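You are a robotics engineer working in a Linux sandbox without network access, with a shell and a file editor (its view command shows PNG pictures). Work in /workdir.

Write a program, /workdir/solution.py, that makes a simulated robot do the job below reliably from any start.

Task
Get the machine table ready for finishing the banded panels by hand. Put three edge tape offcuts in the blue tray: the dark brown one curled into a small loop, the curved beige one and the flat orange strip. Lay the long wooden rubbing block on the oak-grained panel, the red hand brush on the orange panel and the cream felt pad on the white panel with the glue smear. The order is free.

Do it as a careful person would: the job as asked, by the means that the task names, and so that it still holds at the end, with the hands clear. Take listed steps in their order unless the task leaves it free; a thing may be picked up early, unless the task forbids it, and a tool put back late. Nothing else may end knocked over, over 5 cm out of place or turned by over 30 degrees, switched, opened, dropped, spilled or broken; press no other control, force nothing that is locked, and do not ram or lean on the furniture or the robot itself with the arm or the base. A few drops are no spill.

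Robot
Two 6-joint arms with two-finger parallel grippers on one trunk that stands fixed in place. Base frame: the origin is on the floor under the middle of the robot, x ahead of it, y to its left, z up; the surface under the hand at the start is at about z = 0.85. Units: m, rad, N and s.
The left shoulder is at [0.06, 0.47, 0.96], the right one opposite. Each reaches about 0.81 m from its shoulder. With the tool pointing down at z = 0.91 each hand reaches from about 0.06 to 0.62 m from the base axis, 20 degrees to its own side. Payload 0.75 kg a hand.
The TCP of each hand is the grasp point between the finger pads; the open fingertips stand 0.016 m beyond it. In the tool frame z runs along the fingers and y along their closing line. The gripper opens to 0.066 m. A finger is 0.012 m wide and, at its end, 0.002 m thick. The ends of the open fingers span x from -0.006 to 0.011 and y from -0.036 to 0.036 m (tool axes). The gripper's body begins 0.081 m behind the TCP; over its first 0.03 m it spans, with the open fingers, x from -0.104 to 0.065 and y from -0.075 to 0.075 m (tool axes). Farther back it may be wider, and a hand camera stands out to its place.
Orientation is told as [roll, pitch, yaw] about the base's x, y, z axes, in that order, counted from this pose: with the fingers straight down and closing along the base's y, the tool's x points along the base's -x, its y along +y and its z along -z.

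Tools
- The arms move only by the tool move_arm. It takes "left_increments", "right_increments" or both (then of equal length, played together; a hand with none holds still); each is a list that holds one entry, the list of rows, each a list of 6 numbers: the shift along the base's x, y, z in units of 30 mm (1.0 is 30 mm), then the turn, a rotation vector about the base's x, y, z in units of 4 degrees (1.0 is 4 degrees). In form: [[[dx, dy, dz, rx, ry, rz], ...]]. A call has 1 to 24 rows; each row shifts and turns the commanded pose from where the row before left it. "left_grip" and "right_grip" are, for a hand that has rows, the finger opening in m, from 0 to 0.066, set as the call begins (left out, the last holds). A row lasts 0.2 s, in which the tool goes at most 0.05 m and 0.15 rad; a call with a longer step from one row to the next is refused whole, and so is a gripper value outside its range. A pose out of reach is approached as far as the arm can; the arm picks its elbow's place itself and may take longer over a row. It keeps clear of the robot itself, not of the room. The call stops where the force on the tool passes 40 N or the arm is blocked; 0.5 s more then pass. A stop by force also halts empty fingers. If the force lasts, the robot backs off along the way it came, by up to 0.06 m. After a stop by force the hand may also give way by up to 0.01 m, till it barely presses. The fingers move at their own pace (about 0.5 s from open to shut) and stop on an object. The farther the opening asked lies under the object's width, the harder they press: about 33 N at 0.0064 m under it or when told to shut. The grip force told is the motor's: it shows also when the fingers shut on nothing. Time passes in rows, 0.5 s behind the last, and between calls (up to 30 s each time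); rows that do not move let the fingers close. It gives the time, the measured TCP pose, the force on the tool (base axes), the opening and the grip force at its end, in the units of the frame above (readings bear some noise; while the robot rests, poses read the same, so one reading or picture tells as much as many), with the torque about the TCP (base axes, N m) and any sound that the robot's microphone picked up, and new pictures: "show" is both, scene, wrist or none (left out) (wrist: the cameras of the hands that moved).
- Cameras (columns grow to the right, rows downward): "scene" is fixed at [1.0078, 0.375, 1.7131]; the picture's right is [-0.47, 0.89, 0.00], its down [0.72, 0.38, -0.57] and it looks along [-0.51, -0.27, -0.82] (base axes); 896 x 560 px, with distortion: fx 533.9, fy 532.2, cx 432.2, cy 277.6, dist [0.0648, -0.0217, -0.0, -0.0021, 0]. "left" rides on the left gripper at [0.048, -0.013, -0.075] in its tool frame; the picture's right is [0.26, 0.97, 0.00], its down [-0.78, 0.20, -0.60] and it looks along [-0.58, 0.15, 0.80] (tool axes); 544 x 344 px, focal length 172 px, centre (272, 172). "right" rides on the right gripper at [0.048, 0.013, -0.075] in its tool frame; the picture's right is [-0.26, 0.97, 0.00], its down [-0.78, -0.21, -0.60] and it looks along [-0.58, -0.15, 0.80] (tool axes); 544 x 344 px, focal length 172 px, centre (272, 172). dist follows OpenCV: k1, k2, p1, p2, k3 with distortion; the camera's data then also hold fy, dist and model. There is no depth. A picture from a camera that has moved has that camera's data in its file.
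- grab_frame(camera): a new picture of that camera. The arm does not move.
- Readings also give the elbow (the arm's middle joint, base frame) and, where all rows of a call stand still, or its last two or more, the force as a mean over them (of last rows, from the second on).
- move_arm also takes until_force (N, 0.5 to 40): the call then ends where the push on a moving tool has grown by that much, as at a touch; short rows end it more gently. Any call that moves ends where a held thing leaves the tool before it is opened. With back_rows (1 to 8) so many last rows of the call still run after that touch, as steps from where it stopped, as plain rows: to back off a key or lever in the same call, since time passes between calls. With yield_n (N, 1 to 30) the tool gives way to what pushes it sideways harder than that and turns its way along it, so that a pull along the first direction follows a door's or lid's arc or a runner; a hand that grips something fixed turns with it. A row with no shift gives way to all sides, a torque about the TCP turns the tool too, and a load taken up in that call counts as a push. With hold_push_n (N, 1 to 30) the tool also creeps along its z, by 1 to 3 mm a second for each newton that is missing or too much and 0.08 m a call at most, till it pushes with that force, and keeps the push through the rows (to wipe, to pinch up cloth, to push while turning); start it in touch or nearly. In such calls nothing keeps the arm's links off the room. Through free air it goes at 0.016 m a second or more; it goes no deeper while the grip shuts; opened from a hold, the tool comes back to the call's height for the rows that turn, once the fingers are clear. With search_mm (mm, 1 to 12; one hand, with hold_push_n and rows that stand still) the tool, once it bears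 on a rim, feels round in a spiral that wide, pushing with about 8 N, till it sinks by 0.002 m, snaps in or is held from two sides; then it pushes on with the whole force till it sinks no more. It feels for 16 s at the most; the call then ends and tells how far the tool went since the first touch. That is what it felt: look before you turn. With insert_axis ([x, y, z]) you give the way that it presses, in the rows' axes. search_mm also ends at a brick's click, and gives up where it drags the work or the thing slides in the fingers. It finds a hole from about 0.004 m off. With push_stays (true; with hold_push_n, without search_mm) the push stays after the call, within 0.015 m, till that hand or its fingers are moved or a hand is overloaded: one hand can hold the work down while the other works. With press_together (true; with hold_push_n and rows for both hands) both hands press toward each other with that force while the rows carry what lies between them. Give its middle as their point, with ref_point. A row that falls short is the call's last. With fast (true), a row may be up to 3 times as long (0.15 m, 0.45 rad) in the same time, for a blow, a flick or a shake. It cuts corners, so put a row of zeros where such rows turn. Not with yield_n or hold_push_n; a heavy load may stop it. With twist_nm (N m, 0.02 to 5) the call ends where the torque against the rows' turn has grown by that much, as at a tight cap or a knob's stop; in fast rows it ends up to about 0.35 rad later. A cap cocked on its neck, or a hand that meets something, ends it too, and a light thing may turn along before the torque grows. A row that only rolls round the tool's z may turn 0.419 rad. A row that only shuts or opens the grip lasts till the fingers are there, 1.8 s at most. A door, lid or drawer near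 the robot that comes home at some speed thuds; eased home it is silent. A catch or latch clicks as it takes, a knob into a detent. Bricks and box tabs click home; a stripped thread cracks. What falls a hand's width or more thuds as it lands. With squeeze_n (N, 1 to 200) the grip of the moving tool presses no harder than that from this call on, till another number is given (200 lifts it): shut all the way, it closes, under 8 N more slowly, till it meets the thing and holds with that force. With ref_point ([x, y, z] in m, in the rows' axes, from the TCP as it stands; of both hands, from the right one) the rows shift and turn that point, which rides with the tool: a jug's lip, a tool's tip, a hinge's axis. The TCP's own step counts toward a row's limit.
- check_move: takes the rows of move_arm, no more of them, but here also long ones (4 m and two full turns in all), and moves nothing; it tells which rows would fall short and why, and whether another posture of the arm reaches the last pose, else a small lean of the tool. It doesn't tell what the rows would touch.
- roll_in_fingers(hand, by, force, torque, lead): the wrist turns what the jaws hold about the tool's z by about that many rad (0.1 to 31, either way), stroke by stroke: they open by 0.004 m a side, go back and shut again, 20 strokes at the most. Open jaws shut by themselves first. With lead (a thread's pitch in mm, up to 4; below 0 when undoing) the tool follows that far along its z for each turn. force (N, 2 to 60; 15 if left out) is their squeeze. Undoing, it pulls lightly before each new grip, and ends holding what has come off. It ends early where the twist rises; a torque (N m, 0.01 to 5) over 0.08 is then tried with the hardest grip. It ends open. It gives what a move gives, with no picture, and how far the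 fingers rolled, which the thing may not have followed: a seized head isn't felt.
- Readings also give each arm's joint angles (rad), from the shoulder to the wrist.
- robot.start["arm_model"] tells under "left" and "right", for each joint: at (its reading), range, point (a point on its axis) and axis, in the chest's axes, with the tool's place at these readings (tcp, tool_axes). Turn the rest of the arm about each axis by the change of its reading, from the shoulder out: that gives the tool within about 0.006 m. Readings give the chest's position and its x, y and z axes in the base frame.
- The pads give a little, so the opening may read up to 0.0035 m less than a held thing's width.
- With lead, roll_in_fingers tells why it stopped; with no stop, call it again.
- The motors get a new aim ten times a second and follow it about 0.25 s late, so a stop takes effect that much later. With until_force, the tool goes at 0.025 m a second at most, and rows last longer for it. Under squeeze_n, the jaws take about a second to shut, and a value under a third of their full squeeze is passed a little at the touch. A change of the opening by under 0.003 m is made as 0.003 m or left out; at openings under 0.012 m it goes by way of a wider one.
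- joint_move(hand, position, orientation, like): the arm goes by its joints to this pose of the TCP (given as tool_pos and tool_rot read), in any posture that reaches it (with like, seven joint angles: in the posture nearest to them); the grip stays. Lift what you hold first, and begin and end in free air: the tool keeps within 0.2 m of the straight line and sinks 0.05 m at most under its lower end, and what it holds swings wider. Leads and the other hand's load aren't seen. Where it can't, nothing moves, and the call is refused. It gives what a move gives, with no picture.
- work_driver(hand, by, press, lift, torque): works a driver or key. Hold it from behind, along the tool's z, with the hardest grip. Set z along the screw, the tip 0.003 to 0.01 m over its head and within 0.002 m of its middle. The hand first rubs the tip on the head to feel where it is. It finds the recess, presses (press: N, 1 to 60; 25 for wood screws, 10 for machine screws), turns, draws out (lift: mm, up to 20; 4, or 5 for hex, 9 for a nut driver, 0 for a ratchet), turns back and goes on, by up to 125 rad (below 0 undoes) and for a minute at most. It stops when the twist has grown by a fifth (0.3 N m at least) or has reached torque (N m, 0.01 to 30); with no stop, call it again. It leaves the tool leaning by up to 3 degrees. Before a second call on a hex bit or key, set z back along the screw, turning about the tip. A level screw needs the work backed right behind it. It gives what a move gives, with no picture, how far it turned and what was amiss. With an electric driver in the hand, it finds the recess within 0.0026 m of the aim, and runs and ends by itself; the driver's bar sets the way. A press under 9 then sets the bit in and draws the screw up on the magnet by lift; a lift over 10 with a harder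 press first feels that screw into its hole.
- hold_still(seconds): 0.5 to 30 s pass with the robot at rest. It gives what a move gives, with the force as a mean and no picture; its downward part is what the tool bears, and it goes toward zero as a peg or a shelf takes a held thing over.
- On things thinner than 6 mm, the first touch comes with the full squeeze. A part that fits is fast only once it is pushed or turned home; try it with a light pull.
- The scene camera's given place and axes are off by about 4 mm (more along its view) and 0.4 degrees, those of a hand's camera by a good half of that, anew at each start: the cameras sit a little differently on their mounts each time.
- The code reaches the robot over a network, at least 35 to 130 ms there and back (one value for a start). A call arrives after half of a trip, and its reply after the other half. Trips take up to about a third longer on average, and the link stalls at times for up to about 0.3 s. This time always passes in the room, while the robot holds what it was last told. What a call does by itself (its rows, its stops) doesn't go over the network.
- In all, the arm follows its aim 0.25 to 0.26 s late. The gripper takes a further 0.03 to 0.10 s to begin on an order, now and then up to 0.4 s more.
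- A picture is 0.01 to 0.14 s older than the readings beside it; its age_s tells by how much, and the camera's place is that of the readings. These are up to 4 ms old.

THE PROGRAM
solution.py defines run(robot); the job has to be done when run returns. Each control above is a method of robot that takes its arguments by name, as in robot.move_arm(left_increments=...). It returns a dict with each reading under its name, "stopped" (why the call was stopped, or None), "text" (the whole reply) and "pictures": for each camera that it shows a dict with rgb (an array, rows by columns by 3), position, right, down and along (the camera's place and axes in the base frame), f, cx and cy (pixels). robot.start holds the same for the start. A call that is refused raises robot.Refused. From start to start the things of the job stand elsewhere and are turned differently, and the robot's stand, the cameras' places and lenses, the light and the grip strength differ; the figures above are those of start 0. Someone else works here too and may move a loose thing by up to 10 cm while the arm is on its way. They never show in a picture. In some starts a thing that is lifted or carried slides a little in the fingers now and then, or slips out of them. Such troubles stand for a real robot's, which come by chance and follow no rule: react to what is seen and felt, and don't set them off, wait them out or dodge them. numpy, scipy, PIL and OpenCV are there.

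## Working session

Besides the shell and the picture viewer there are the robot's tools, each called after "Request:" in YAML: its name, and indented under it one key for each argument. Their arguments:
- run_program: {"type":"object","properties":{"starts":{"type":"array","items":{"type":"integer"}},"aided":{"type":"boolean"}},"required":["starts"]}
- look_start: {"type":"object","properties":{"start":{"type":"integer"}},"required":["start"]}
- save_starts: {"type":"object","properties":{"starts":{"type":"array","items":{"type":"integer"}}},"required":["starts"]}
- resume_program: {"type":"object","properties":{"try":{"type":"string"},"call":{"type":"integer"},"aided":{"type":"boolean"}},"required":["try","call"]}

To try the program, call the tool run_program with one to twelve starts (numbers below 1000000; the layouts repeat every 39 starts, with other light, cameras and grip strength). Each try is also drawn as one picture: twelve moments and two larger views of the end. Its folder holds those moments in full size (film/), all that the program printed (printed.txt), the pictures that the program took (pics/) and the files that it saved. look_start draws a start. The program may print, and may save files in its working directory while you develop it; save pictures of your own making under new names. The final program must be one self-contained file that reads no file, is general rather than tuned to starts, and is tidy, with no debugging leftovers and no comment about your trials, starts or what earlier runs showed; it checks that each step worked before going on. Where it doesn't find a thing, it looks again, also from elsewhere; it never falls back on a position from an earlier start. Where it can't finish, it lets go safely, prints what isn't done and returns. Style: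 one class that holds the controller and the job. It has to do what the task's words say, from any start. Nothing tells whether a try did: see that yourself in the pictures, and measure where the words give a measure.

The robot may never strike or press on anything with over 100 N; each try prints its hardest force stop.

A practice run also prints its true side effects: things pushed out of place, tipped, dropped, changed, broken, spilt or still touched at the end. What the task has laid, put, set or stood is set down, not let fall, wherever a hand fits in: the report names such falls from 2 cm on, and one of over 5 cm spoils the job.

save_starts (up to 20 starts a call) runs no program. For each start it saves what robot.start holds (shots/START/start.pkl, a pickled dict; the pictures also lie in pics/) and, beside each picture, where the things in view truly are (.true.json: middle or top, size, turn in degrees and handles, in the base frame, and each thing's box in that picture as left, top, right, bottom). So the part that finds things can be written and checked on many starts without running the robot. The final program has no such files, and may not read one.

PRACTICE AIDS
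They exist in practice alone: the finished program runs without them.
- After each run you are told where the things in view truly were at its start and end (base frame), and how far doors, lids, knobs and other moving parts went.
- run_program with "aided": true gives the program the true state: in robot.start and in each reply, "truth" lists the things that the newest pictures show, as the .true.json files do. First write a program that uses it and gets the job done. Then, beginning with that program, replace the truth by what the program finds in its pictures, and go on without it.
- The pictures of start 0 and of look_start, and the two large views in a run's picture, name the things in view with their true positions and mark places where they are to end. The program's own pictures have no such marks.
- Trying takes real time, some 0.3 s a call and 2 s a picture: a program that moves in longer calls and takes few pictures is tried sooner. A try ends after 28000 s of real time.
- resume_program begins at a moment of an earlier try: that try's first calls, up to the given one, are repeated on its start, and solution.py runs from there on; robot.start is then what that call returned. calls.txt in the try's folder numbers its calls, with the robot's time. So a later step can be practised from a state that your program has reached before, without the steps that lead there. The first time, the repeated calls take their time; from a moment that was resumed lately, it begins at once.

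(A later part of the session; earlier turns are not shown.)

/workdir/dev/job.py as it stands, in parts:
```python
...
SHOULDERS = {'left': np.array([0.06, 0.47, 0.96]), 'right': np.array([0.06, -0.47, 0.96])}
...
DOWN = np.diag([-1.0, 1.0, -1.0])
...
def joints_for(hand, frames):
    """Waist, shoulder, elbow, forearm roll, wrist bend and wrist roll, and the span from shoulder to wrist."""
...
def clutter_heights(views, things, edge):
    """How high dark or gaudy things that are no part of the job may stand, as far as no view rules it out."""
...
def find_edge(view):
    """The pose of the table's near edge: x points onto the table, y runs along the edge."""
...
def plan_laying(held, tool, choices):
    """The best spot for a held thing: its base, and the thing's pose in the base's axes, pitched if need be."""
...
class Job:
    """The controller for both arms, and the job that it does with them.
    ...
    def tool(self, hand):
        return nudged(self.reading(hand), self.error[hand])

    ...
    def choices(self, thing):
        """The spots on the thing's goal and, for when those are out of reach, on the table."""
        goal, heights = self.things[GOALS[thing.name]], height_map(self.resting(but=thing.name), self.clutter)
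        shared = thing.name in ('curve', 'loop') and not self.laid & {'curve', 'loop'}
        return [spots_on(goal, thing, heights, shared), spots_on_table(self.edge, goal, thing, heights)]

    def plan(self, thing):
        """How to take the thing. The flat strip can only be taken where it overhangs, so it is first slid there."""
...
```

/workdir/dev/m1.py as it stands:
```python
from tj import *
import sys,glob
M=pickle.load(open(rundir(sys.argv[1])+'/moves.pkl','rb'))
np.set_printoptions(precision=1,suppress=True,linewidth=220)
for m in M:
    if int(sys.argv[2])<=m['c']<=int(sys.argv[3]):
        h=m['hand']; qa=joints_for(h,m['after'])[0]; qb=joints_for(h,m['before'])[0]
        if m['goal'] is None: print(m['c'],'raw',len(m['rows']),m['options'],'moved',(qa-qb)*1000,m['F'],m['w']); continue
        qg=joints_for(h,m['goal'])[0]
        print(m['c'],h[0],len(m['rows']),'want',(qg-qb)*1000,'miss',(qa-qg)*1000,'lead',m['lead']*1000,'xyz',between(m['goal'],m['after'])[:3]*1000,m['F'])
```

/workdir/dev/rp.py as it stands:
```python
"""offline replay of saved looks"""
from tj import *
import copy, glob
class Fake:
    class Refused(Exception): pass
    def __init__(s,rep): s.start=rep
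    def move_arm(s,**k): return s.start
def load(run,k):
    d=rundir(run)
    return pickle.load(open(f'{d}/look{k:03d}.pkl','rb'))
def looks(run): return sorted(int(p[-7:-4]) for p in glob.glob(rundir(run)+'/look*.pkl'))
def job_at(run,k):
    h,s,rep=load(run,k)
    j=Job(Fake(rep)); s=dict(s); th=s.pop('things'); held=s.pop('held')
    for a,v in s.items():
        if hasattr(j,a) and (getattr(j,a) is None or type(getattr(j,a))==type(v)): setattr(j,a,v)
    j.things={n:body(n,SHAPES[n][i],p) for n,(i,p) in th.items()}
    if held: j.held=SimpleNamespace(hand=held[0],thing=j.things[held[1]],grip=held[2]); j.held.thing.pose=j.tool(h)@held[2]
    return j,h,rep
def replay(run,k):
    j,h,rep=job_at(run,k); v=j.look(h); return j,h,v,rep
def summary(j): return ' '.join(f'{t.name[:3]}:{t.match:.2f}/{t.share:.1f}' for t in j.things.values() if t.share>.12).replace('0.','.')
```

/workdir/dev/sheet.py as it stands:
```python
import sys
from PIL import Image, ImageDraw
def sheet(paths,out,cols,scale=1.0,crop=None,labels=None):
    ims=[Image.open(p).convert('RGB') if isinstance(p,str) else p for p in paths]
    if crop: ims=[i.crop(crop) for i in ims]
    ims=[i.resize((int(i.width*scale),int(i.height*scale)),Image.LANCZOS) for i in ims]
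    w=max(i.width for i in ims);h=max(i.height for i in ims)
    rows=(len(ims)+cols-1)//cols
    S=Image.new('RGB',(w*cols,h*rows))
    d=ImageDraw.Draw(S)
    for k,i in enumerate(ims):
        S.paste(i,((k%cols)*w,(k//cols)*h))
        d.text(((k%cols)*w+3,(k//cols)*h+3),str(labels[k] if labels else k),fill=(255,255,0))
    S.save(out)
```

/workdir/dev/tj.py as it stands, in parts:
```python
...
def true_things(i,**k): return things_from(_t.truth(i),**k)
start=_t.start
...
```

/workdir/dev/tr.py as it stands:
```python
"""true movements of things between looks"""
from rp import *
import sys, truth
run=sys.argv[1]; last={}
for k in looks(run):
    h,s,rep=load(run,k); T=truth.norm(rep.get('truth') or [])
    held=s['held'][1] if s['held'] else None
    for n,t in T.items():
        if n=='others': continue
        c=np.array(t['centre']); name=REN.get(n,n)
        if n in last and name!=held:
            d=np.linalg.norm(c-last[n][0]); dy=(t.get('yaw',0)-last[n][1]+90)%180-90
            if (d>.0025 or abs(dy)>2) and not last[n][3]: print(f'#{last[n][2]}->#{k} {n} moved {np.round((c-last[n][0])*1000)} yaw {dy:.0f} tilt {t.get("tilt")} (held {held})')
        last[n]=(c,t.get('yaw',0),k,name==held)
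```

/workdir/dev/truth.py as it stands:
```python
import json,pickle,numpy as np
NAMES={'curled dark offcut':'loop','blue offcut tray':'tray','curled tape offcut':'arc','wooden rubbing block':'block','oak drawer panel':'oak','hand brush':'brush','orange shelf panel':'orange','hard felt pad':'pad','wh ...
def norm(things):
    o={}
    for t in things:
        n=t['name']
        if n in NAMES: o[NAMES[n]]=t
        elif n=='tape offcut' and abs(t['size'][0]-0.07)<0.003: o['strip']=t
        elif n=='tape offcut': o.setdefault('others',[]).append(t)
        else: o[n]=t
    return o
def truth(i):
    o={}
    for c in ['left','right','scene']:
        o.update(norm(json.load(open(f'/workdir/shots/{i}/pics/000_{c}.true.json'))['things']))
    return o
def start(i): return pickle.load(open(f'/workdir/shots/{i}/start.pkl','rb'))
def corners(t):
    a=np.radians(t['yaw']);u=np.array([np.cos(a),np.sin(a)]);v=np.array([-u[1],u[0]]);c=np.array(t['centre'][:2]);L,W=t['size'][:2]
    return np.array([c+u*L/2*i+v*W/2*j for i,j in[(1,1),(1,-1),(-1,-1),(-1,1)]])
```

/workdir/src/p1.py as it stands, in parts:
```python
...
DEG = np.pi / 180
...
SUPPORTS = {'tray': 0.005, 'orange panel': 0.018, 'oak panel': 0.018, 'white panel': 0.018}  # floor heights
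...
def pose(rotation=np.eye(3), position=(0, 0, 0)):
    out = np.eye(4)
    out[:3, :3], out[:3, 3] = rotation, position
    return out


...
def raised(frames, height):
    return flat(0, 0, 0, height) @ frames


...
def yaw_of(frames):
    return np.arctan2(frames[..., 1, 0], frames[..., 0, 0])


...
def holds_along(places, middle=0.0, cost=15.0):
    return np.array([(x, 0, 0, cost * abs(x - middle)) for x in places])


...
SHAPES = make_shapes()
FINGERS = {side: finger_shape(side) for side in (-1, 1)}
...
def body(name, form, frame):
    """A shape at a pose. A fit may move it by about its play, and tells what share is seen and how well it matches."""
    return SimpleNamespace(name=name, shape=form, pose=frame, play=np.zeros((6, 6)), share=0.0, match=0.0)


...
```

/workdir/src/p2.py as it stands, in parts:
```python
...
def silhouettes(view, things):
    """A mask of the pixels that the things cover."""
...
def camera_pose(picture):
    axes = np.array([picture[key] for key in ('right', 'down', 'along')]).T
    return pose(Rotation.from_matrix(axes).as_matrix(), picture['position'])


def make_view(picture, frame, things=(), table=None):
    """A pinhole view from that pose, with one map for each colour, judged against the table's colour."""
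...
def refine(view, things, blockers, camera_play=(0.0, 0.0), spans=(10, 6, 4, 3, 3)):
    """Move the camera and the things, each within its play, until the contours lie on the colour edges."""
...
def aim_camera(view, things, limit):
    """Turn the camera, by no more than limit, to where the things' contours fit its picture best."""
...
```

```bash
cd /workdir/runs/014_start5; grep -n "#3[2-9] \|#40 \|LAY block\|PLAN block" log.txt | cut -c1-200; cd /workdir/dev;  export OMP_NUM_THREADS=1 OPENBLAS_NUM_THREADS=1; python tr.py 14:5 | head -20
```

```text
87:PLAN block c69 cost 3.0 (1.5) right at [46.9 -0.0] tilt 35 open 0.058 
106:  #32 c89 l t146 z1.038 err[-10.7 4.9 3.3][-0.7 -1.4 -0.3] d5.9 ora:.90/.8 oak:.96/.4 bru:.00/1.0<297>
109:  #33 c90 scene edge 0.2220 0.2 tra:.93/1.0 ora:1.00/.4 oak:.98/1.0 whi:.77/1.0 bru:.00/.6 blo:.98/1.0 pad:.99/.9 str:.99/1.0 loo:.98/1.0 cur:.94/1.0
110:PLAN block c90 cost 3.1 (1.5) right at [46.9 -0.0] tilt 35 open 0.058 
111:  #34 c95 r t162 z0.980 err[6.2 -10.5 -1.7][-2.8 0.8 -0.0] d8.0 tra:.90/.4 oak:.96/.4 whi:.85/.8 blo:1.00/.7 str:1.00/1.0
113:  #35 c98 r t166 z0.912 err[6.8 -11.9 -1.8][-2.9 0.3 0.7] d1.5 tra:.94/.3 oak:1.00/.4 whi:.79/.5 blo:.89/.9
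116:  #36 c102 r t171 z0.902 err[7.5 -12.6 -1.8][-2.8 0.6 0.7] d1.0 dgrip[0.0 0.0 0.0][0.0 0.0 0.0] w0.0313 tra:.90/.2 whi:.71/.3 blo:.96/.8
118:LAY block c 102
120:  #37 c105 r t178 z0.902 err[-0.0 -6.4 -6.6][1.1 2.8 1.1] d10.9 dgrip[-0.2 -0.3 1.6][0.8 3.0 0.4] w0.0313 tra:.63/.2 ora:.75/.2 oak:.16/.3<25> bru:.00/.8<297> blo:.89/.8<9> str:1.00/.2
126:  #38 c107 scene edge 0.2220 0.2 tra:.91/1.0 ora:1.00/.4 oak:.84/1.0 whi:.75/1.0 bru:.00/.6 blo:.89/.8 pad:.50/1.0 str:.10/1.0 loo:.99/1.0 cur:.93/1.0
127:  #39 c108 r t180 z0.910 err[-1.8 -0.1 -5.9][-1.1 2.2 2.7] d6.6 dgrip[0.0 0.0 0.0][0.0 0.0 0.0] w0.0313 tra:.49/.2 ora:.71/.3 oak:.56/.3 bru:.00/.9<297> blo:.92/.8 str:1.00/.2
129:LAY block c 108
130:  #40 c111 r t184 z0.920 err[0.0 3.8 -7.0][-0.7 2.0 2.6] d4.5 dgrip[0.0 0.0 0.0][0.0 0.0 0.0] w0.0313 tra:.30/.2 oak:.98/.4 bru:.00/.4<297> blo:.96/.8
#6->#7 orange moved [261. -31.   0.] yaw -2 tilt 0 (held brush)
#6->#7 shelf label moved [262. -29.   0.] yaw -2 tilt 0 (held brush)
#9->#10 orange moved [14. -1.  0.] yaw -1 tilt 0 (held brush)
#9->#10 shelf label moved [15.  1.  0.] yaw -1 tilt 0 (held brush)
#27->#28 block moved [-51.  30.   0.] yaw 0 tilt 0 (held None)
#36->#37 oak moved [22.  7.  0.] yaw -5 tilt 0 (held block)
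#36->#37 part label moved [22.  7.  0.] yaw -5 tilt 0 (held block)
```

```bash
cd /workdir/dev;  export OMP_NUM_THREADS=1 OPENBLAS_NUM_THREADS=1; python m1.py 14:5 99 105 | cut -c1-220; python - <<'E'
from rp import *
import truth
for k in (35,36,37):
    h,s,rep=load('14:5',k); T=truth.norm(rep['truth'])
    for n in ('block','oak','tray'):
        if n in T: print(k,n,T[n]['centre'],T[n]['yaw'],T[n]['tilt'],T[n]['foot_top_z'])
    print(rep['right_tool_pos'])
E
cat u5.py
```

```text
99 r 4 want [   2.2   85.3   40.  -118.3  -76.1  156.3] miss [ 1.7 -6.8  5.  -6.4  1.7 -0.7] lead [ 3.  14.   7.  -2.5 -4.   2. ] xyz [-0.7 -0.7  1.7] [2.1, 2.5, 6.9]
100 raw 4 {} moved [-1.5  0.3  0.4  3.9 -4.6 -4. ] [2.3, 2.7, 8.2] 0.0313
101 r 3 want [   0.   -68.5  -33.7  108.5   66.9 -133.1] miss [ 1.3 13.  -1.7  3.7 -1.2  4.4] lead [  3.  -14.   -7.    2.5   4.   -2. ] xyz [-0.7  0.7 -4.9] [0.5, -0.9, -10.9]
102 raw 1 {'show': 'wrist'} moved [ 0.3 -1.3 -3.1  0.7  2.3 -0.7] [0.2, -1.8, -10.9] 0.0313
103 r 24 want [ -531.1   589.2  -991.6  1334.2   191.2 -2448.5] miss [ -5.6  21.2 -24.   14.7  35.5   5.2] lead [-3.  14.  -7.   2.5 -4.  -2. ] xyz [-1.   0.6 -5.4] [-21.9, -5.6, 0.0]
104 r 1 want [  5.6 -21.2  24.  -14.7 -35.5  -5.2] miss [ -2.6  16.5   1.7  15.1  -6.6 -12.6] lead [  3.  -14.    7.   -2.5  -4.   -2. ] xyz [ 0.5 -0.  -9.4] [26.0, 6.3, -1.4]
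105 raw 1 {'show': 'wrist'} moved [ 0.9 -1.7  2.3 -2.7 -1.7  0.7] [25.7, 4.7, -2.6] 0.0313
35 block [0.46, -0.262, 0.866] 171.0 0 [0.85, 0.882]
35 oak [0.68, -0.19, 0.859] 90.0 0 [0.85, 0.868]
35 tray [0.51, -0.09, 0.872] 90.0 0 [0.85, 0.895]
[0.4045, -0.2447, 0.9142]
36 block [0.459, -0.261, 0.891] 171.0 0 [0.875, 0.908]
36 oak [0.68, -0.19, 0.859] 90.0 0 [0.85, 0.868]
36 tray [0.51, -0.09, 0.872] 90.0 0 [0.85, 0.895]
[0.4023, -0.2438, 0.9039]
37 block [0.668, -0.191, 0.888] -125.0 4 [0.868, 0.909]
37 oak [0.702, -0.183, 0.859] 85.0 0 [0.85, 0.868]
37 tray [0.51, -0.09, 0.872] 90.0 0 [0.85, 0.895]
[0.6411, -0.2322, 0.9081]
from tj import *
import sys,time
from sheet import sheet
def plan(T,n,edge,clutter,holds=None):
    thing=T[n]; others=[t for t in T.values() if t is not thing]; H=height_map(others,clutter); sup=T[GOALS[n]]
    shared=n in('loop','curve') and not any(T[k].pose[2,3]>TABLE+.002 for k in('loop','curve') if k in T)
    spots=spots_on(sup,thing,distance_field(H,TABLE+SUPPORTS[sup.name]),shared)
    best=(np.inf,)
    for c,h,g,o in grasps(thing,thing.shape.holds if holds is None else holds,thing.shape.tips,distance_field(H,thing.pose[2,3])):
        if c+spots.costs.min()>best[0]: break
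        c2,k=best_spot(h,spots.poses@g,thing.shape.openings[-1],spots,thing.pose@g)
        if c+c2<best[0]: best=(c+c2,c,h,g,o,spots.poses[k])
    return best
if __name__=='__main__':
  ims=[]
  for i in map(int,sys.argv[1:]):
    T=true_things(i); t0=time.time(); o=f'{i:2d}'; ex=.275 if i in(15,17,22,34,38) else .225; edge=flat(ex,0,0,TABLE); clutter=np.full(GRID.shape[:2],TABLE,np.float32)
    for n in('brush','block','pad','strip','curve','loop'):
        if n not in T: continue
        holds=None
        if n=='strip': T[n].pose=flat(ex+.013,T[n].pose[1,3],0,TABLE); holds=T[n].shape.holds[:1]
        b=plan(T,n,edge,clutter,holds)
        if not np.isfinite(b[0]): o+=f' {n}:NONE'; continue
        tilt=np.arctan2(-b[3][2,0],-b[3][2,2])/DEG
        o+=(f' x{b[3][0,3]:.3f}' if n=='brush' else '')+f' {n[:3]}:{b[2][0]} {b[1]:.1f}+{b[0]-b[1]:.1f} t{tilt:3.0f}'+('n' if b[4]<T[n].shape.openings[0] else ' ')
        T[n].pose=b[5]
    print(o,f'{time.time()-t0:.0f}s',flush=True)
    ims.append(Image.fromarray(np.uint8(np.clip((height_map(T.values(),clutter)-TABLE)/.1,0,1)**.7*255)[40:260,60:440]))
  sheet(ims,f'../view/p{sys.argv[1]}.png',5,1,labels=sys.argv[1:])
```

```bash
cd /workdir/dev;  export OMP_NUM_THREADS=1 OPENBLAS_NUM_THREADS=1; cat > mk.py <<'E'
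"""cache true things + clutter for all layouts"""
from tj import *
out={}
for i in range(39):
    s=start(i); T=true_things(i); vs=[]
    for c in ('scene','left','right'):
        pic=s['pictures'][c]; v=make_view(pic,camera_pose(pic),T.values())
        if c!='scene':
            rot=Rotation.from_euler('xyz',s[c+'_tool_rot']).as_matrix()@DOWN; tool=pose(rot,s[c+'_tool_pos'])
            F=[body('f',FINGERS[k],tool@pose(position=(0,k*.033,0))) for k in FINGERS]
            v.clear=v.clear*(1-cv2.dilate(silhouettes(v,F),np.ones((5,5))))
        big=[T[k] for k in T if k in SUPPORTS or k in('block','brush')]
        aim_camera(v,big,(2 if c=='scene' else 8)*DEG)
        refine(v,big,list(T.values()),(.008,.02),(14,10,6,4,3)); vs.append(v)
    e=find_edge(vs[0]); H=clutter_heights(vs[:1],list(T.values()),e)
    out[i]=({n:t.pose for n,t in T.items()},e,H)
pickle.dump(out,open('layouts.pkl','wb'))
E
python mk.py; cat > u6.py <<'E'
from tj import *
import sys,time
L=pickle.load(open('layouts.pkl','rb'))
def job_for(i):
    P,e,H=L[i]; j=Job(SimpleNamespace(start={})); j.things={n:body(n,SHAPES[n][0],p) for n,p in P.items()}; j.edge=body('edge',None,e); j.clutter=H
    return j
if __name__=='__main__':
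  for i in (map(int,sys.argv[1:]) if sys.argv[1:] else range(39)):
    j=job_for(i); b=j.things['brush']; o=j.things['orange panel']
    SHAPES['brush'][0].holds=holds_along([-0.003, 0.01, 0.025, 0.04, 0.055, 0.07, 0.085], 0.025)
    p=j.plan(b); s=f'{i:2d} brush {b.pose[:2,3].round(2)} {yaw_of(b.pose)/DEG:4.0f} panel {o.pose[:2,3].round(2)} {yaw_of(o.pose)/DEG:4.0f} d{np.linalg.norm(o.pose[:2,3]-SHOULDERS["left"][:2]):.2f}'
    if np.isfinite(p.cost):
        w=p.way; g=w.grasp; held=SimpleNamespace(hand=w.hand,thing=b,grip=np.linalg.inv(g))
        sp=plan_laying(held,b.pose@g,j.choices(b)); t=sp.base.pose@sp.local@g
        s+=f' {w.hand[0]} {w.cost:.1f}+{p.cost-w.cost:.1f} x{g[0,3]:.3f} t{np.arctan2(-g[2,0],-g[2,2])/DEG:.0f} {sp.base.name[:3]} {(sp.local[:2,3]*1000).round()} {yaw_of(sp.local)/DEG:.0f} span {joints_for(w.hand,raised(t,.04))[1]:.3f}'
    print(s,flush=True)
E
python u6.py
```

```text
 0 brush [0.39 0.3 ]  -88 panel [0.63 0.21] -155 d0.63 l 0.9+0.6 x0.027 t35 ora [ 0. -8.] -22 span 0.529
 1 brush [0.39 0.37]  -26 panel [0.72 0.17]   35 d0.72 l 1.4+4.7 x-0.005 t35 ora [-35.  17.] -38 span 0.553
 2 brush [0.44 0.36] -105 panel [0.78 0.23]   65 d0.76 l 2.7+7.6 x0.089 t50 ora [-23. -42.] 90 span 0.579
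 3 brush [0.43 0.27]   90 panel [0.63 0.29]   -3 d0.60 l 0.6+0.4 x0.025 t25 ora [-0. -0.] 158 span 0.523
 4 brush [0.37 0.32]  -25 panel [0.69 0.23]  173 d0.67 l 1.4+1.5 x-0.005 t35 ora [12.  0.] 165 span 0.535
 5 brush [0.41 0.23]    3 panel [0.73 0.15] -174 d0.75 l 1.4+4.4 x-0.005 t35 ora [35. -9.] 150 span 0.555
 6 brush [0.42 0.28]  -84 panel [0.74 0.16]  156 d0.75 l 2.9+2.0 x0.058 t45 ora [12. -0.] -0 span 0.557
 7 brush [0.45 0.34]  -93 panel [0.67 0.22]  -21 d0.66 l 1.1+0.7 x0.028 t40 ora [ 0. -0.] -173 span 0.533
 8 brush [0.38 0.33]    2 panel [0.71 0.27] -155 d0.68 l 1.4+1.9 x-0.005 t35 ora [23. -8.] 150 span 0.540
 9 brush [0.51 0.23]  109 panel [0.75 0.13]   66 d0.77 l 0.2+13.1 x0.022 t5 edg [100. 180.] 105 span 0.404
10 brush [0.44 0.24]  163 panel [0.68 0.16]   90 d0.69 l 2.0+2.6 x0.088 t40 ora [-35.  -8.] 38 span 0.547
11 brush [0.48 0.38]  -86 panel [0.69 0.24] -117 d0.67 l 2.3+3.0 x0.073 t45 ora [-23.   8.] -38 span 0.563
12 brush [0.4  0.38]  -95 panel [0.62 0.21]   90 d0.62 l 0.9+1.3 x0.027 t35 ora [0. 8.] 23 span 0.544
13 brush [0.41 0.47]   -9 panel [0.75 0.42]  -79 d0.69 l 1.3+4.1 x-0.005 t35 ora [-12. -34.] 45 span 0.553
14 brush [0.37 0.53]  -22 panel [0.75 0.43]   25 d0.70 l 2.4+1.0 x0.043 t40 ora [-12.   9.] 158 span 0.536
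15 brush [0.46 0.4 ]  -72 panel [0.73 0.23]  -20 d0.71 l 2.2+0.8 x0.058 t45 ora [0. 0.] -172 span 0.538
16 brush [0.49 0.28]  -75 panel [0.73 0.13]  -86 d0.75 l 2.3+7.4 x-0.004 t30 ora [  0. -43.] 45 span 0.540
17 brush [0.39 0.27]   21 panel [0.73 0.2 ]  152 d0.72 l 2.7+1.0 x0.058 t45 ora [0. 0.] 0 span 0.545
18 brush [0.29 0.38]  -80 panel [0.54 0.23]    6 d0.53 l 0.4+0.5 x0.023 t10 ora [0. 0.] 172 span 0.524
19 brush [0.36 0.36] -119 panel [0.63 0.26] -152 d0.61 l 0.6+0.6 x0.026 t30 ora [ 0. -8.] -22 span 0.527
20 brush [0.36 0.26]   19 panel [0.68 0.21]   -2 d0.67 l 1.4+0.9 x0.028 t40 ora [-12.   9.] 158 span 0.529
21 brush [0.5 0.3]  -75 panel [0.76 0.19]    6 d0.76 l 1.6+5.0 x-0.005 t35 ora [-47.  17.] -30 span 0.554
22 brush [0.5  0.39]  -88 panel [0.75 0.23] -146 d0.73 l 2.6+1.6 x0.073 t45 ora [12. -0.] -30 span 0.555
23 brush [0.38 0.22]  -23 panel [0.66 0.11]   90 d0.70 l 1.3+3.6 x-0.005 t35 ora [12. 17.] -142 span 0.540
24 brush [0.45 0.26]   86 panel [0.71 0.17] -156 d0.72 l 1.9+1.5 x0.073 t40 ora [12.  0.] -30 span 0.547
25 brush [0.4  0.22]    6 panel [0.73 0.17]   -1 d0.73 l 1.5+3.9 x-0.005 t35 ora [-35.   9.] -22 span 0.541
26 brush [0.51 0.29]   93 panel [0.74 0.21]  149 d0.72 l 1.9+4.1 x0.013 t40 ora [12. 17.] 15 span 0.591
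27 brush [0.48 0.17]   94 panel [0.75 0.14]  145 d0.77 l 1.7+4.2 x0.058 t40 ora [12. 17.] 8 span 0.592
28 brush [0.43 0.21]  -94 panel [0.68 0.24] -152 d0.66 l 1.7+1.3 x0.027 t35 ora [12. -8.] -22 span 0.553
29 brush [0.5  0.39]  -88 panel [0.77 0.2 ] -132 d0.76 l 4.0+4.5 x0.089 t50 ora [23.  8.] -38 span 0.587
30 brush [0.33 0.3 ]  -16 panel [0.7  0.17] -157 d0.71 l 1.2+3.0 x0.091 t-25 ora [12. -9.] -22 span 0.575
31 brush [0.44 0.29]  -47 panel [0.72 0.12]  179 d0.75 l 1.4+4.3 x-0.005 t35 ora [ 35. -17.] 150 span 0.552
32 brush [0.35 0.21]  -14 panel [0.7  0.17]  173 d0.70 l 1.4+2.7 x-0.005 t35 ora [12.  0.] 165 span 0.538
33 brush [0.38 0.34]   18 panel [0.74 0.23]    0 d0.72 l 2.1+1.6 x0.043 t40 ora [-12.   9.] 158 span 0.554
34 brush [0.44 0.36]  -89 panel [0.68 0.24]  168 d0.66 l 1.1+0.6 x0.028 t40 ora [ 0. -0.] 0 span 0.528
35 brush [0.36 0.28]  -11 panel [0.75 0.23]   93 d0.73 l 1.4+6.0 x-0.005 t35 ora [-12.  43.] -128 span 0.544
36 brush [0.5  0.48] -106 panel [0.77 0.4 ] -151 d0.71 l 1.6+0.9 x0.058 t40 ora [12. -8.] -22 span 0.538
37 brush [0.5  0.41]  -87 panel [0.78 0.22]  166 d0.76 l 2.9+1.1 x0.088 t45 ora [0. 0.] 0 span 0.551
38 brush [0.37 0.39]  -76 panel [0.63 0.27]  139 d0.60 l 0.7+0.6 x0.025 t25 ora [-0.  0.] 22 span 0.523
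```

```bash
cd /workdir/dev;  export OMP_NUM_THREADS=1 OPENBLAS_NUM_THREADS=1; for r in 013_start0 014_start1 014_start27 014_start5; do echo $r; grep -A14 "PLAN strip.*\[(" ../runs/$r/log.txt | grep -E "^PLAN|  #|closed" | cut -c1-150 | head -11; done
```

```text
013_start0
PLAN strip c302 cost 1.1 (0.1) right at [-19.3 0.0] tilt -0 open 0.04 [('[405.3 -205.6]', 180), ('[235.0 -250.0]', 180)]
  #81 c305 r t425 z0.965 err[-4.0 2.5 -1.1][3.0 -0.4 -0.4] d6.3 tra:.79/.2 oak:1.00/.4 whi:.98/.6 blo:.84/.3 str:1.00/1.0
  #82 c309 r t430 z0.882 err[-4.3 2.7 -0.7][3.1 -0.6 -0.8] d0.5 oak:.96/.3 whi:.97/.2 str:1.00/1.0
    closed 0.0214 1.2
  #83 c317 r t440 z0.866 err[-4.5 3.1 -0.6][2.8 -0.6 -1.3] d0.5 dgrip[1.0 -2.0 0.7][-3.0 1.5 1.1] w0.0208 blo:.96/.2 str:.90/.8
  #84 c319 r t444 z0.866 err[-5.2 2.8 -0.9][2.7 -0.1 -1.4] d0.8 dgrip[-0.3 -1.5 -0.0][-1.7 -2.1 7.6] w0.0211 oak:.99/.2 str:.95/.9
  #85 c321 r t446 z0.866 err[-5.3 3.3 -0.6][3.1 0.0 -1.5] d0.7 dgrip[1.3 -0.7 0.0][-1.9 2.9 3.3] w0.0211 oak:1.00/.3 blo:1.00/.2 str:1.00/.8
  #86 c325 r t451 z0.913 err[0.7 3.3 -0.2][3.0 0.3 -1.0] d6.0 oak:.99/.4 whi:.86/.2 blo:.95/.5 str:1.00/1.0
  #87 c326 scene edge 0.2220 0.0 tra:.98/1.0 ora:.92/1.0 oak:.93/1.0 whi:.98/1.0 bru:.95/1.0 blo:.90/1.0 pad:.75/.9 str:.93/1.0 loo:.93/1.0 cur:.94/1.
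PLAN pad c326 cost 2.2 (1.8) right at [-13.9 0.0] tilt 15 open 0.066 
014_start1
PLAN strip c199 cost 1.7 (0.2) right at [-19.3 0.0] tilt -0 open 0.04 [('[413.0 -206.3]', 180), ('[233.7 -296.0]', 180)]
  #72 c202 r t331 z0.971 err[-1.3 0.8 -0.6][-1.9 -1.0 0.9] d4.9 tra:.92/.5 oak:.99/.2 whi:.98/.3 blo:.93/.4 pad:.85/1.0 str:1.00/1.0
  #73 c205 r t335 z0.883 err[-1.5 0.9 -0.9][-1.9 -0.9 1.6] d0.4 whi:1.00/.3 pad:.77/.3 str:1.00/1.0
    closed 0.0219 5.7
  #74 c210 r t344 z0.865 err[-1.1 -2.0 -2.2][-2.1 -1.3 2.1] d3.3 dgrip[1.4 0.1 0.1][0.1 -0.6 0.1] w0.0219 oak:.98/.2 blo:.93/.3 str:.98/.7
  #75 c212 r t349 z0.870 err[7.5 -6.1 3.2][-2.4 0.4 1.9] d11.0 dgrip[18.7 -0.0 0.1][-0.1 -0.5 -0.0] w0.0219 whi:.66/.4 pad:.00/.2 str:1.00/.6
  #76 c214 r t352 z0.873 err[12.7 -3.4 5.7][-2.1 0.7 2.5] d6.4 dgrip[0.0 0.0 0.0][0.0 0.0 0.0] w0.0219 whi:.84/.5 str:1.00/.6<11>
  #77 c216 r t354 z0.870 err[13.7 -3.5 6.0][-2.3 0.5 2.6] d1.1 dgrip[-1.6 0.1 -2.1][0.3 -3.6 0.1] w0.0221 whi:.68/.5 str:.97/.6<11>
PLAN strip c230 cost 147.8 (14.6) left at [-12.7 -0.0] tilt 45 open 0.04 [('[483.3 479.0]', 180), ('[236.1 259.0]', 180)]
PLAN curve c230 cost 1.4 (0.3) right at [-0.4 12.2] tilt 20 open 0.022 
  #85 c234 r t386 z0.976 err[-1.4 1.3 -0.5][-1.1 -1.8 1.3] d8.3 tra:.95/.8 ora:.80/.5 oak:.98/.3 bru:.97/1.0 blo:.80/.2 cur:.95/.7
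014_start27
PLAN strip c197 cost 1.9 (0.5) right at [-17.9 0.0] tilt 10 open 0.04 [('[457.4 -238.9]', 180), ('[236.0 -235.0]', 180)]
  #66 c200 r t321 z0.961 err[-3.6 -1.0 -2.0][5.2 1.5 -5.6] d11.4 oak:.96/.2 whi:.99/.6 blo:.94/.5 str:1.00/1.0
  #67 c204 r t326 z0.883 err[-4.7 -1.9 -3.0][5.0 1.3 -6.7] d1.8 oak:.94/.2 whi:.99/.4 str:1.00/1.0
    closed 0.0216 6.5
  #68 c209 r t334 z0.867 err[-3.2 -4.4 -1.0][4.9 1.6 -7.4] d3.6 dgrip[0.0 0.0 0.0][0.0 0.0 0.0] w0.0216 blo:.87/.3 str:.98/.7
  #69 c211 r t339 z0.867 err[-5.0 -6.2 -2.2][4.2 2.7 -8.3] d2.7 dgrip[0.0 0.0 0.0][0.0 0.0 0.0] w0.0216 oak:.92/.3 blo:.89/.2 str:.98/.8
  #70 c213 r t342 z0.867 err[-5.3 -6.4 -2.7][4.0 2.8 -8.4] d0.7 dgrip[0.0 0.0 0.0][0.0 0.0 0.0] w0.0216 oak:.90/.3 blo:.96/.2 str:.98/.8
  #71 c217 r t346 z0.916 err[-7.1 -4.9 -2.1][4.1 3.5 -7.7] d2.5 oak:1.00/.4 blo:.84/.6 str:1.00/1.0 cur:.92/.9
  #72 c218 scene edge 0.2230 0.0 tra:.95/1.0 ora:.92/1.0 oak:.96/.9 whi:1.00/1.0 bru:.97/1.0 blo:.99/1.0 str:.69/1.0 loo:.95/1.0 cur:.93/1.0 pad:.60/1
014_start5
PLAN strip c297 cost 3.6 (0.8) right at [-14.1 0.0] tilt 10 open 0.034 [('[470.0 -282.3]', -180), ('[236.0 -219.0]', -180)]
  #100 c300 r t546 z0.969 err[-2.7 -4.0 -3.6][-2.1 2.3 1.7] d3.7 tra:.90/.3 oak:.91/.2 whi:.65/.3 blo:.90/.7 pad:.72/.4 str:1.00/1.0
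  #101 c303 r t550 z0.883 err[-2.5 -3.8 -3.4][-1.8 2.6 1.7] d0.3 blo:.93/.6 str:1.00/1.0
    closed 0.0218 9.8
  #102 c310 r t564 z0.863 err[-2.7 -2.2 -2.7][-0.9 3.0 1.1] d1.7 dgrip[-3.3 -0.1 -1.5][-0.3 -2.1 -0.1] w0.0218 str:.89/.5
  #103 c312 r t570 z0.864 err[-2.7 -2.2 -2.7][-0.9 3.0 1.1] d0.0 dgrip[0.0 0.0 0.0][0.0 0.0 0.0] w0.0217 str:.91/.5
  #104 c314 r t572 z0.864 err[-2.7 -2.2 -2.7][-0.9 3.0 1.1] d0.0 dgrip[0.0 0.0 0.0][0.0 0.0 0.0] w0.0216 str:.95/.5
  #105 c318 r t576 z0.911 err[-2.5 -2.1 -1.4][-2.1 3.0 -0.1] d1.3 str:1.00/1.0 cur:.99/.1
```

```bash
cd /workdir/runs; python -c "
import sys; sys.path.insert(0,'../dev')
from sheet import sheet
P=[('013_start0',84),('013_start0',85),('013_start0',86),('014_start1',75),('014_start1',76),('014_start27',69),('014_start5',103),('014_start5',104),('014_start5',105)]
sheet([f'{a}/fit{k:03d}.jpg' for a,k in P],'../view/a.png',3,.85,labels=[f'{a[4:]} {k}' for a,k in P])"
```

```text
(no output)
```

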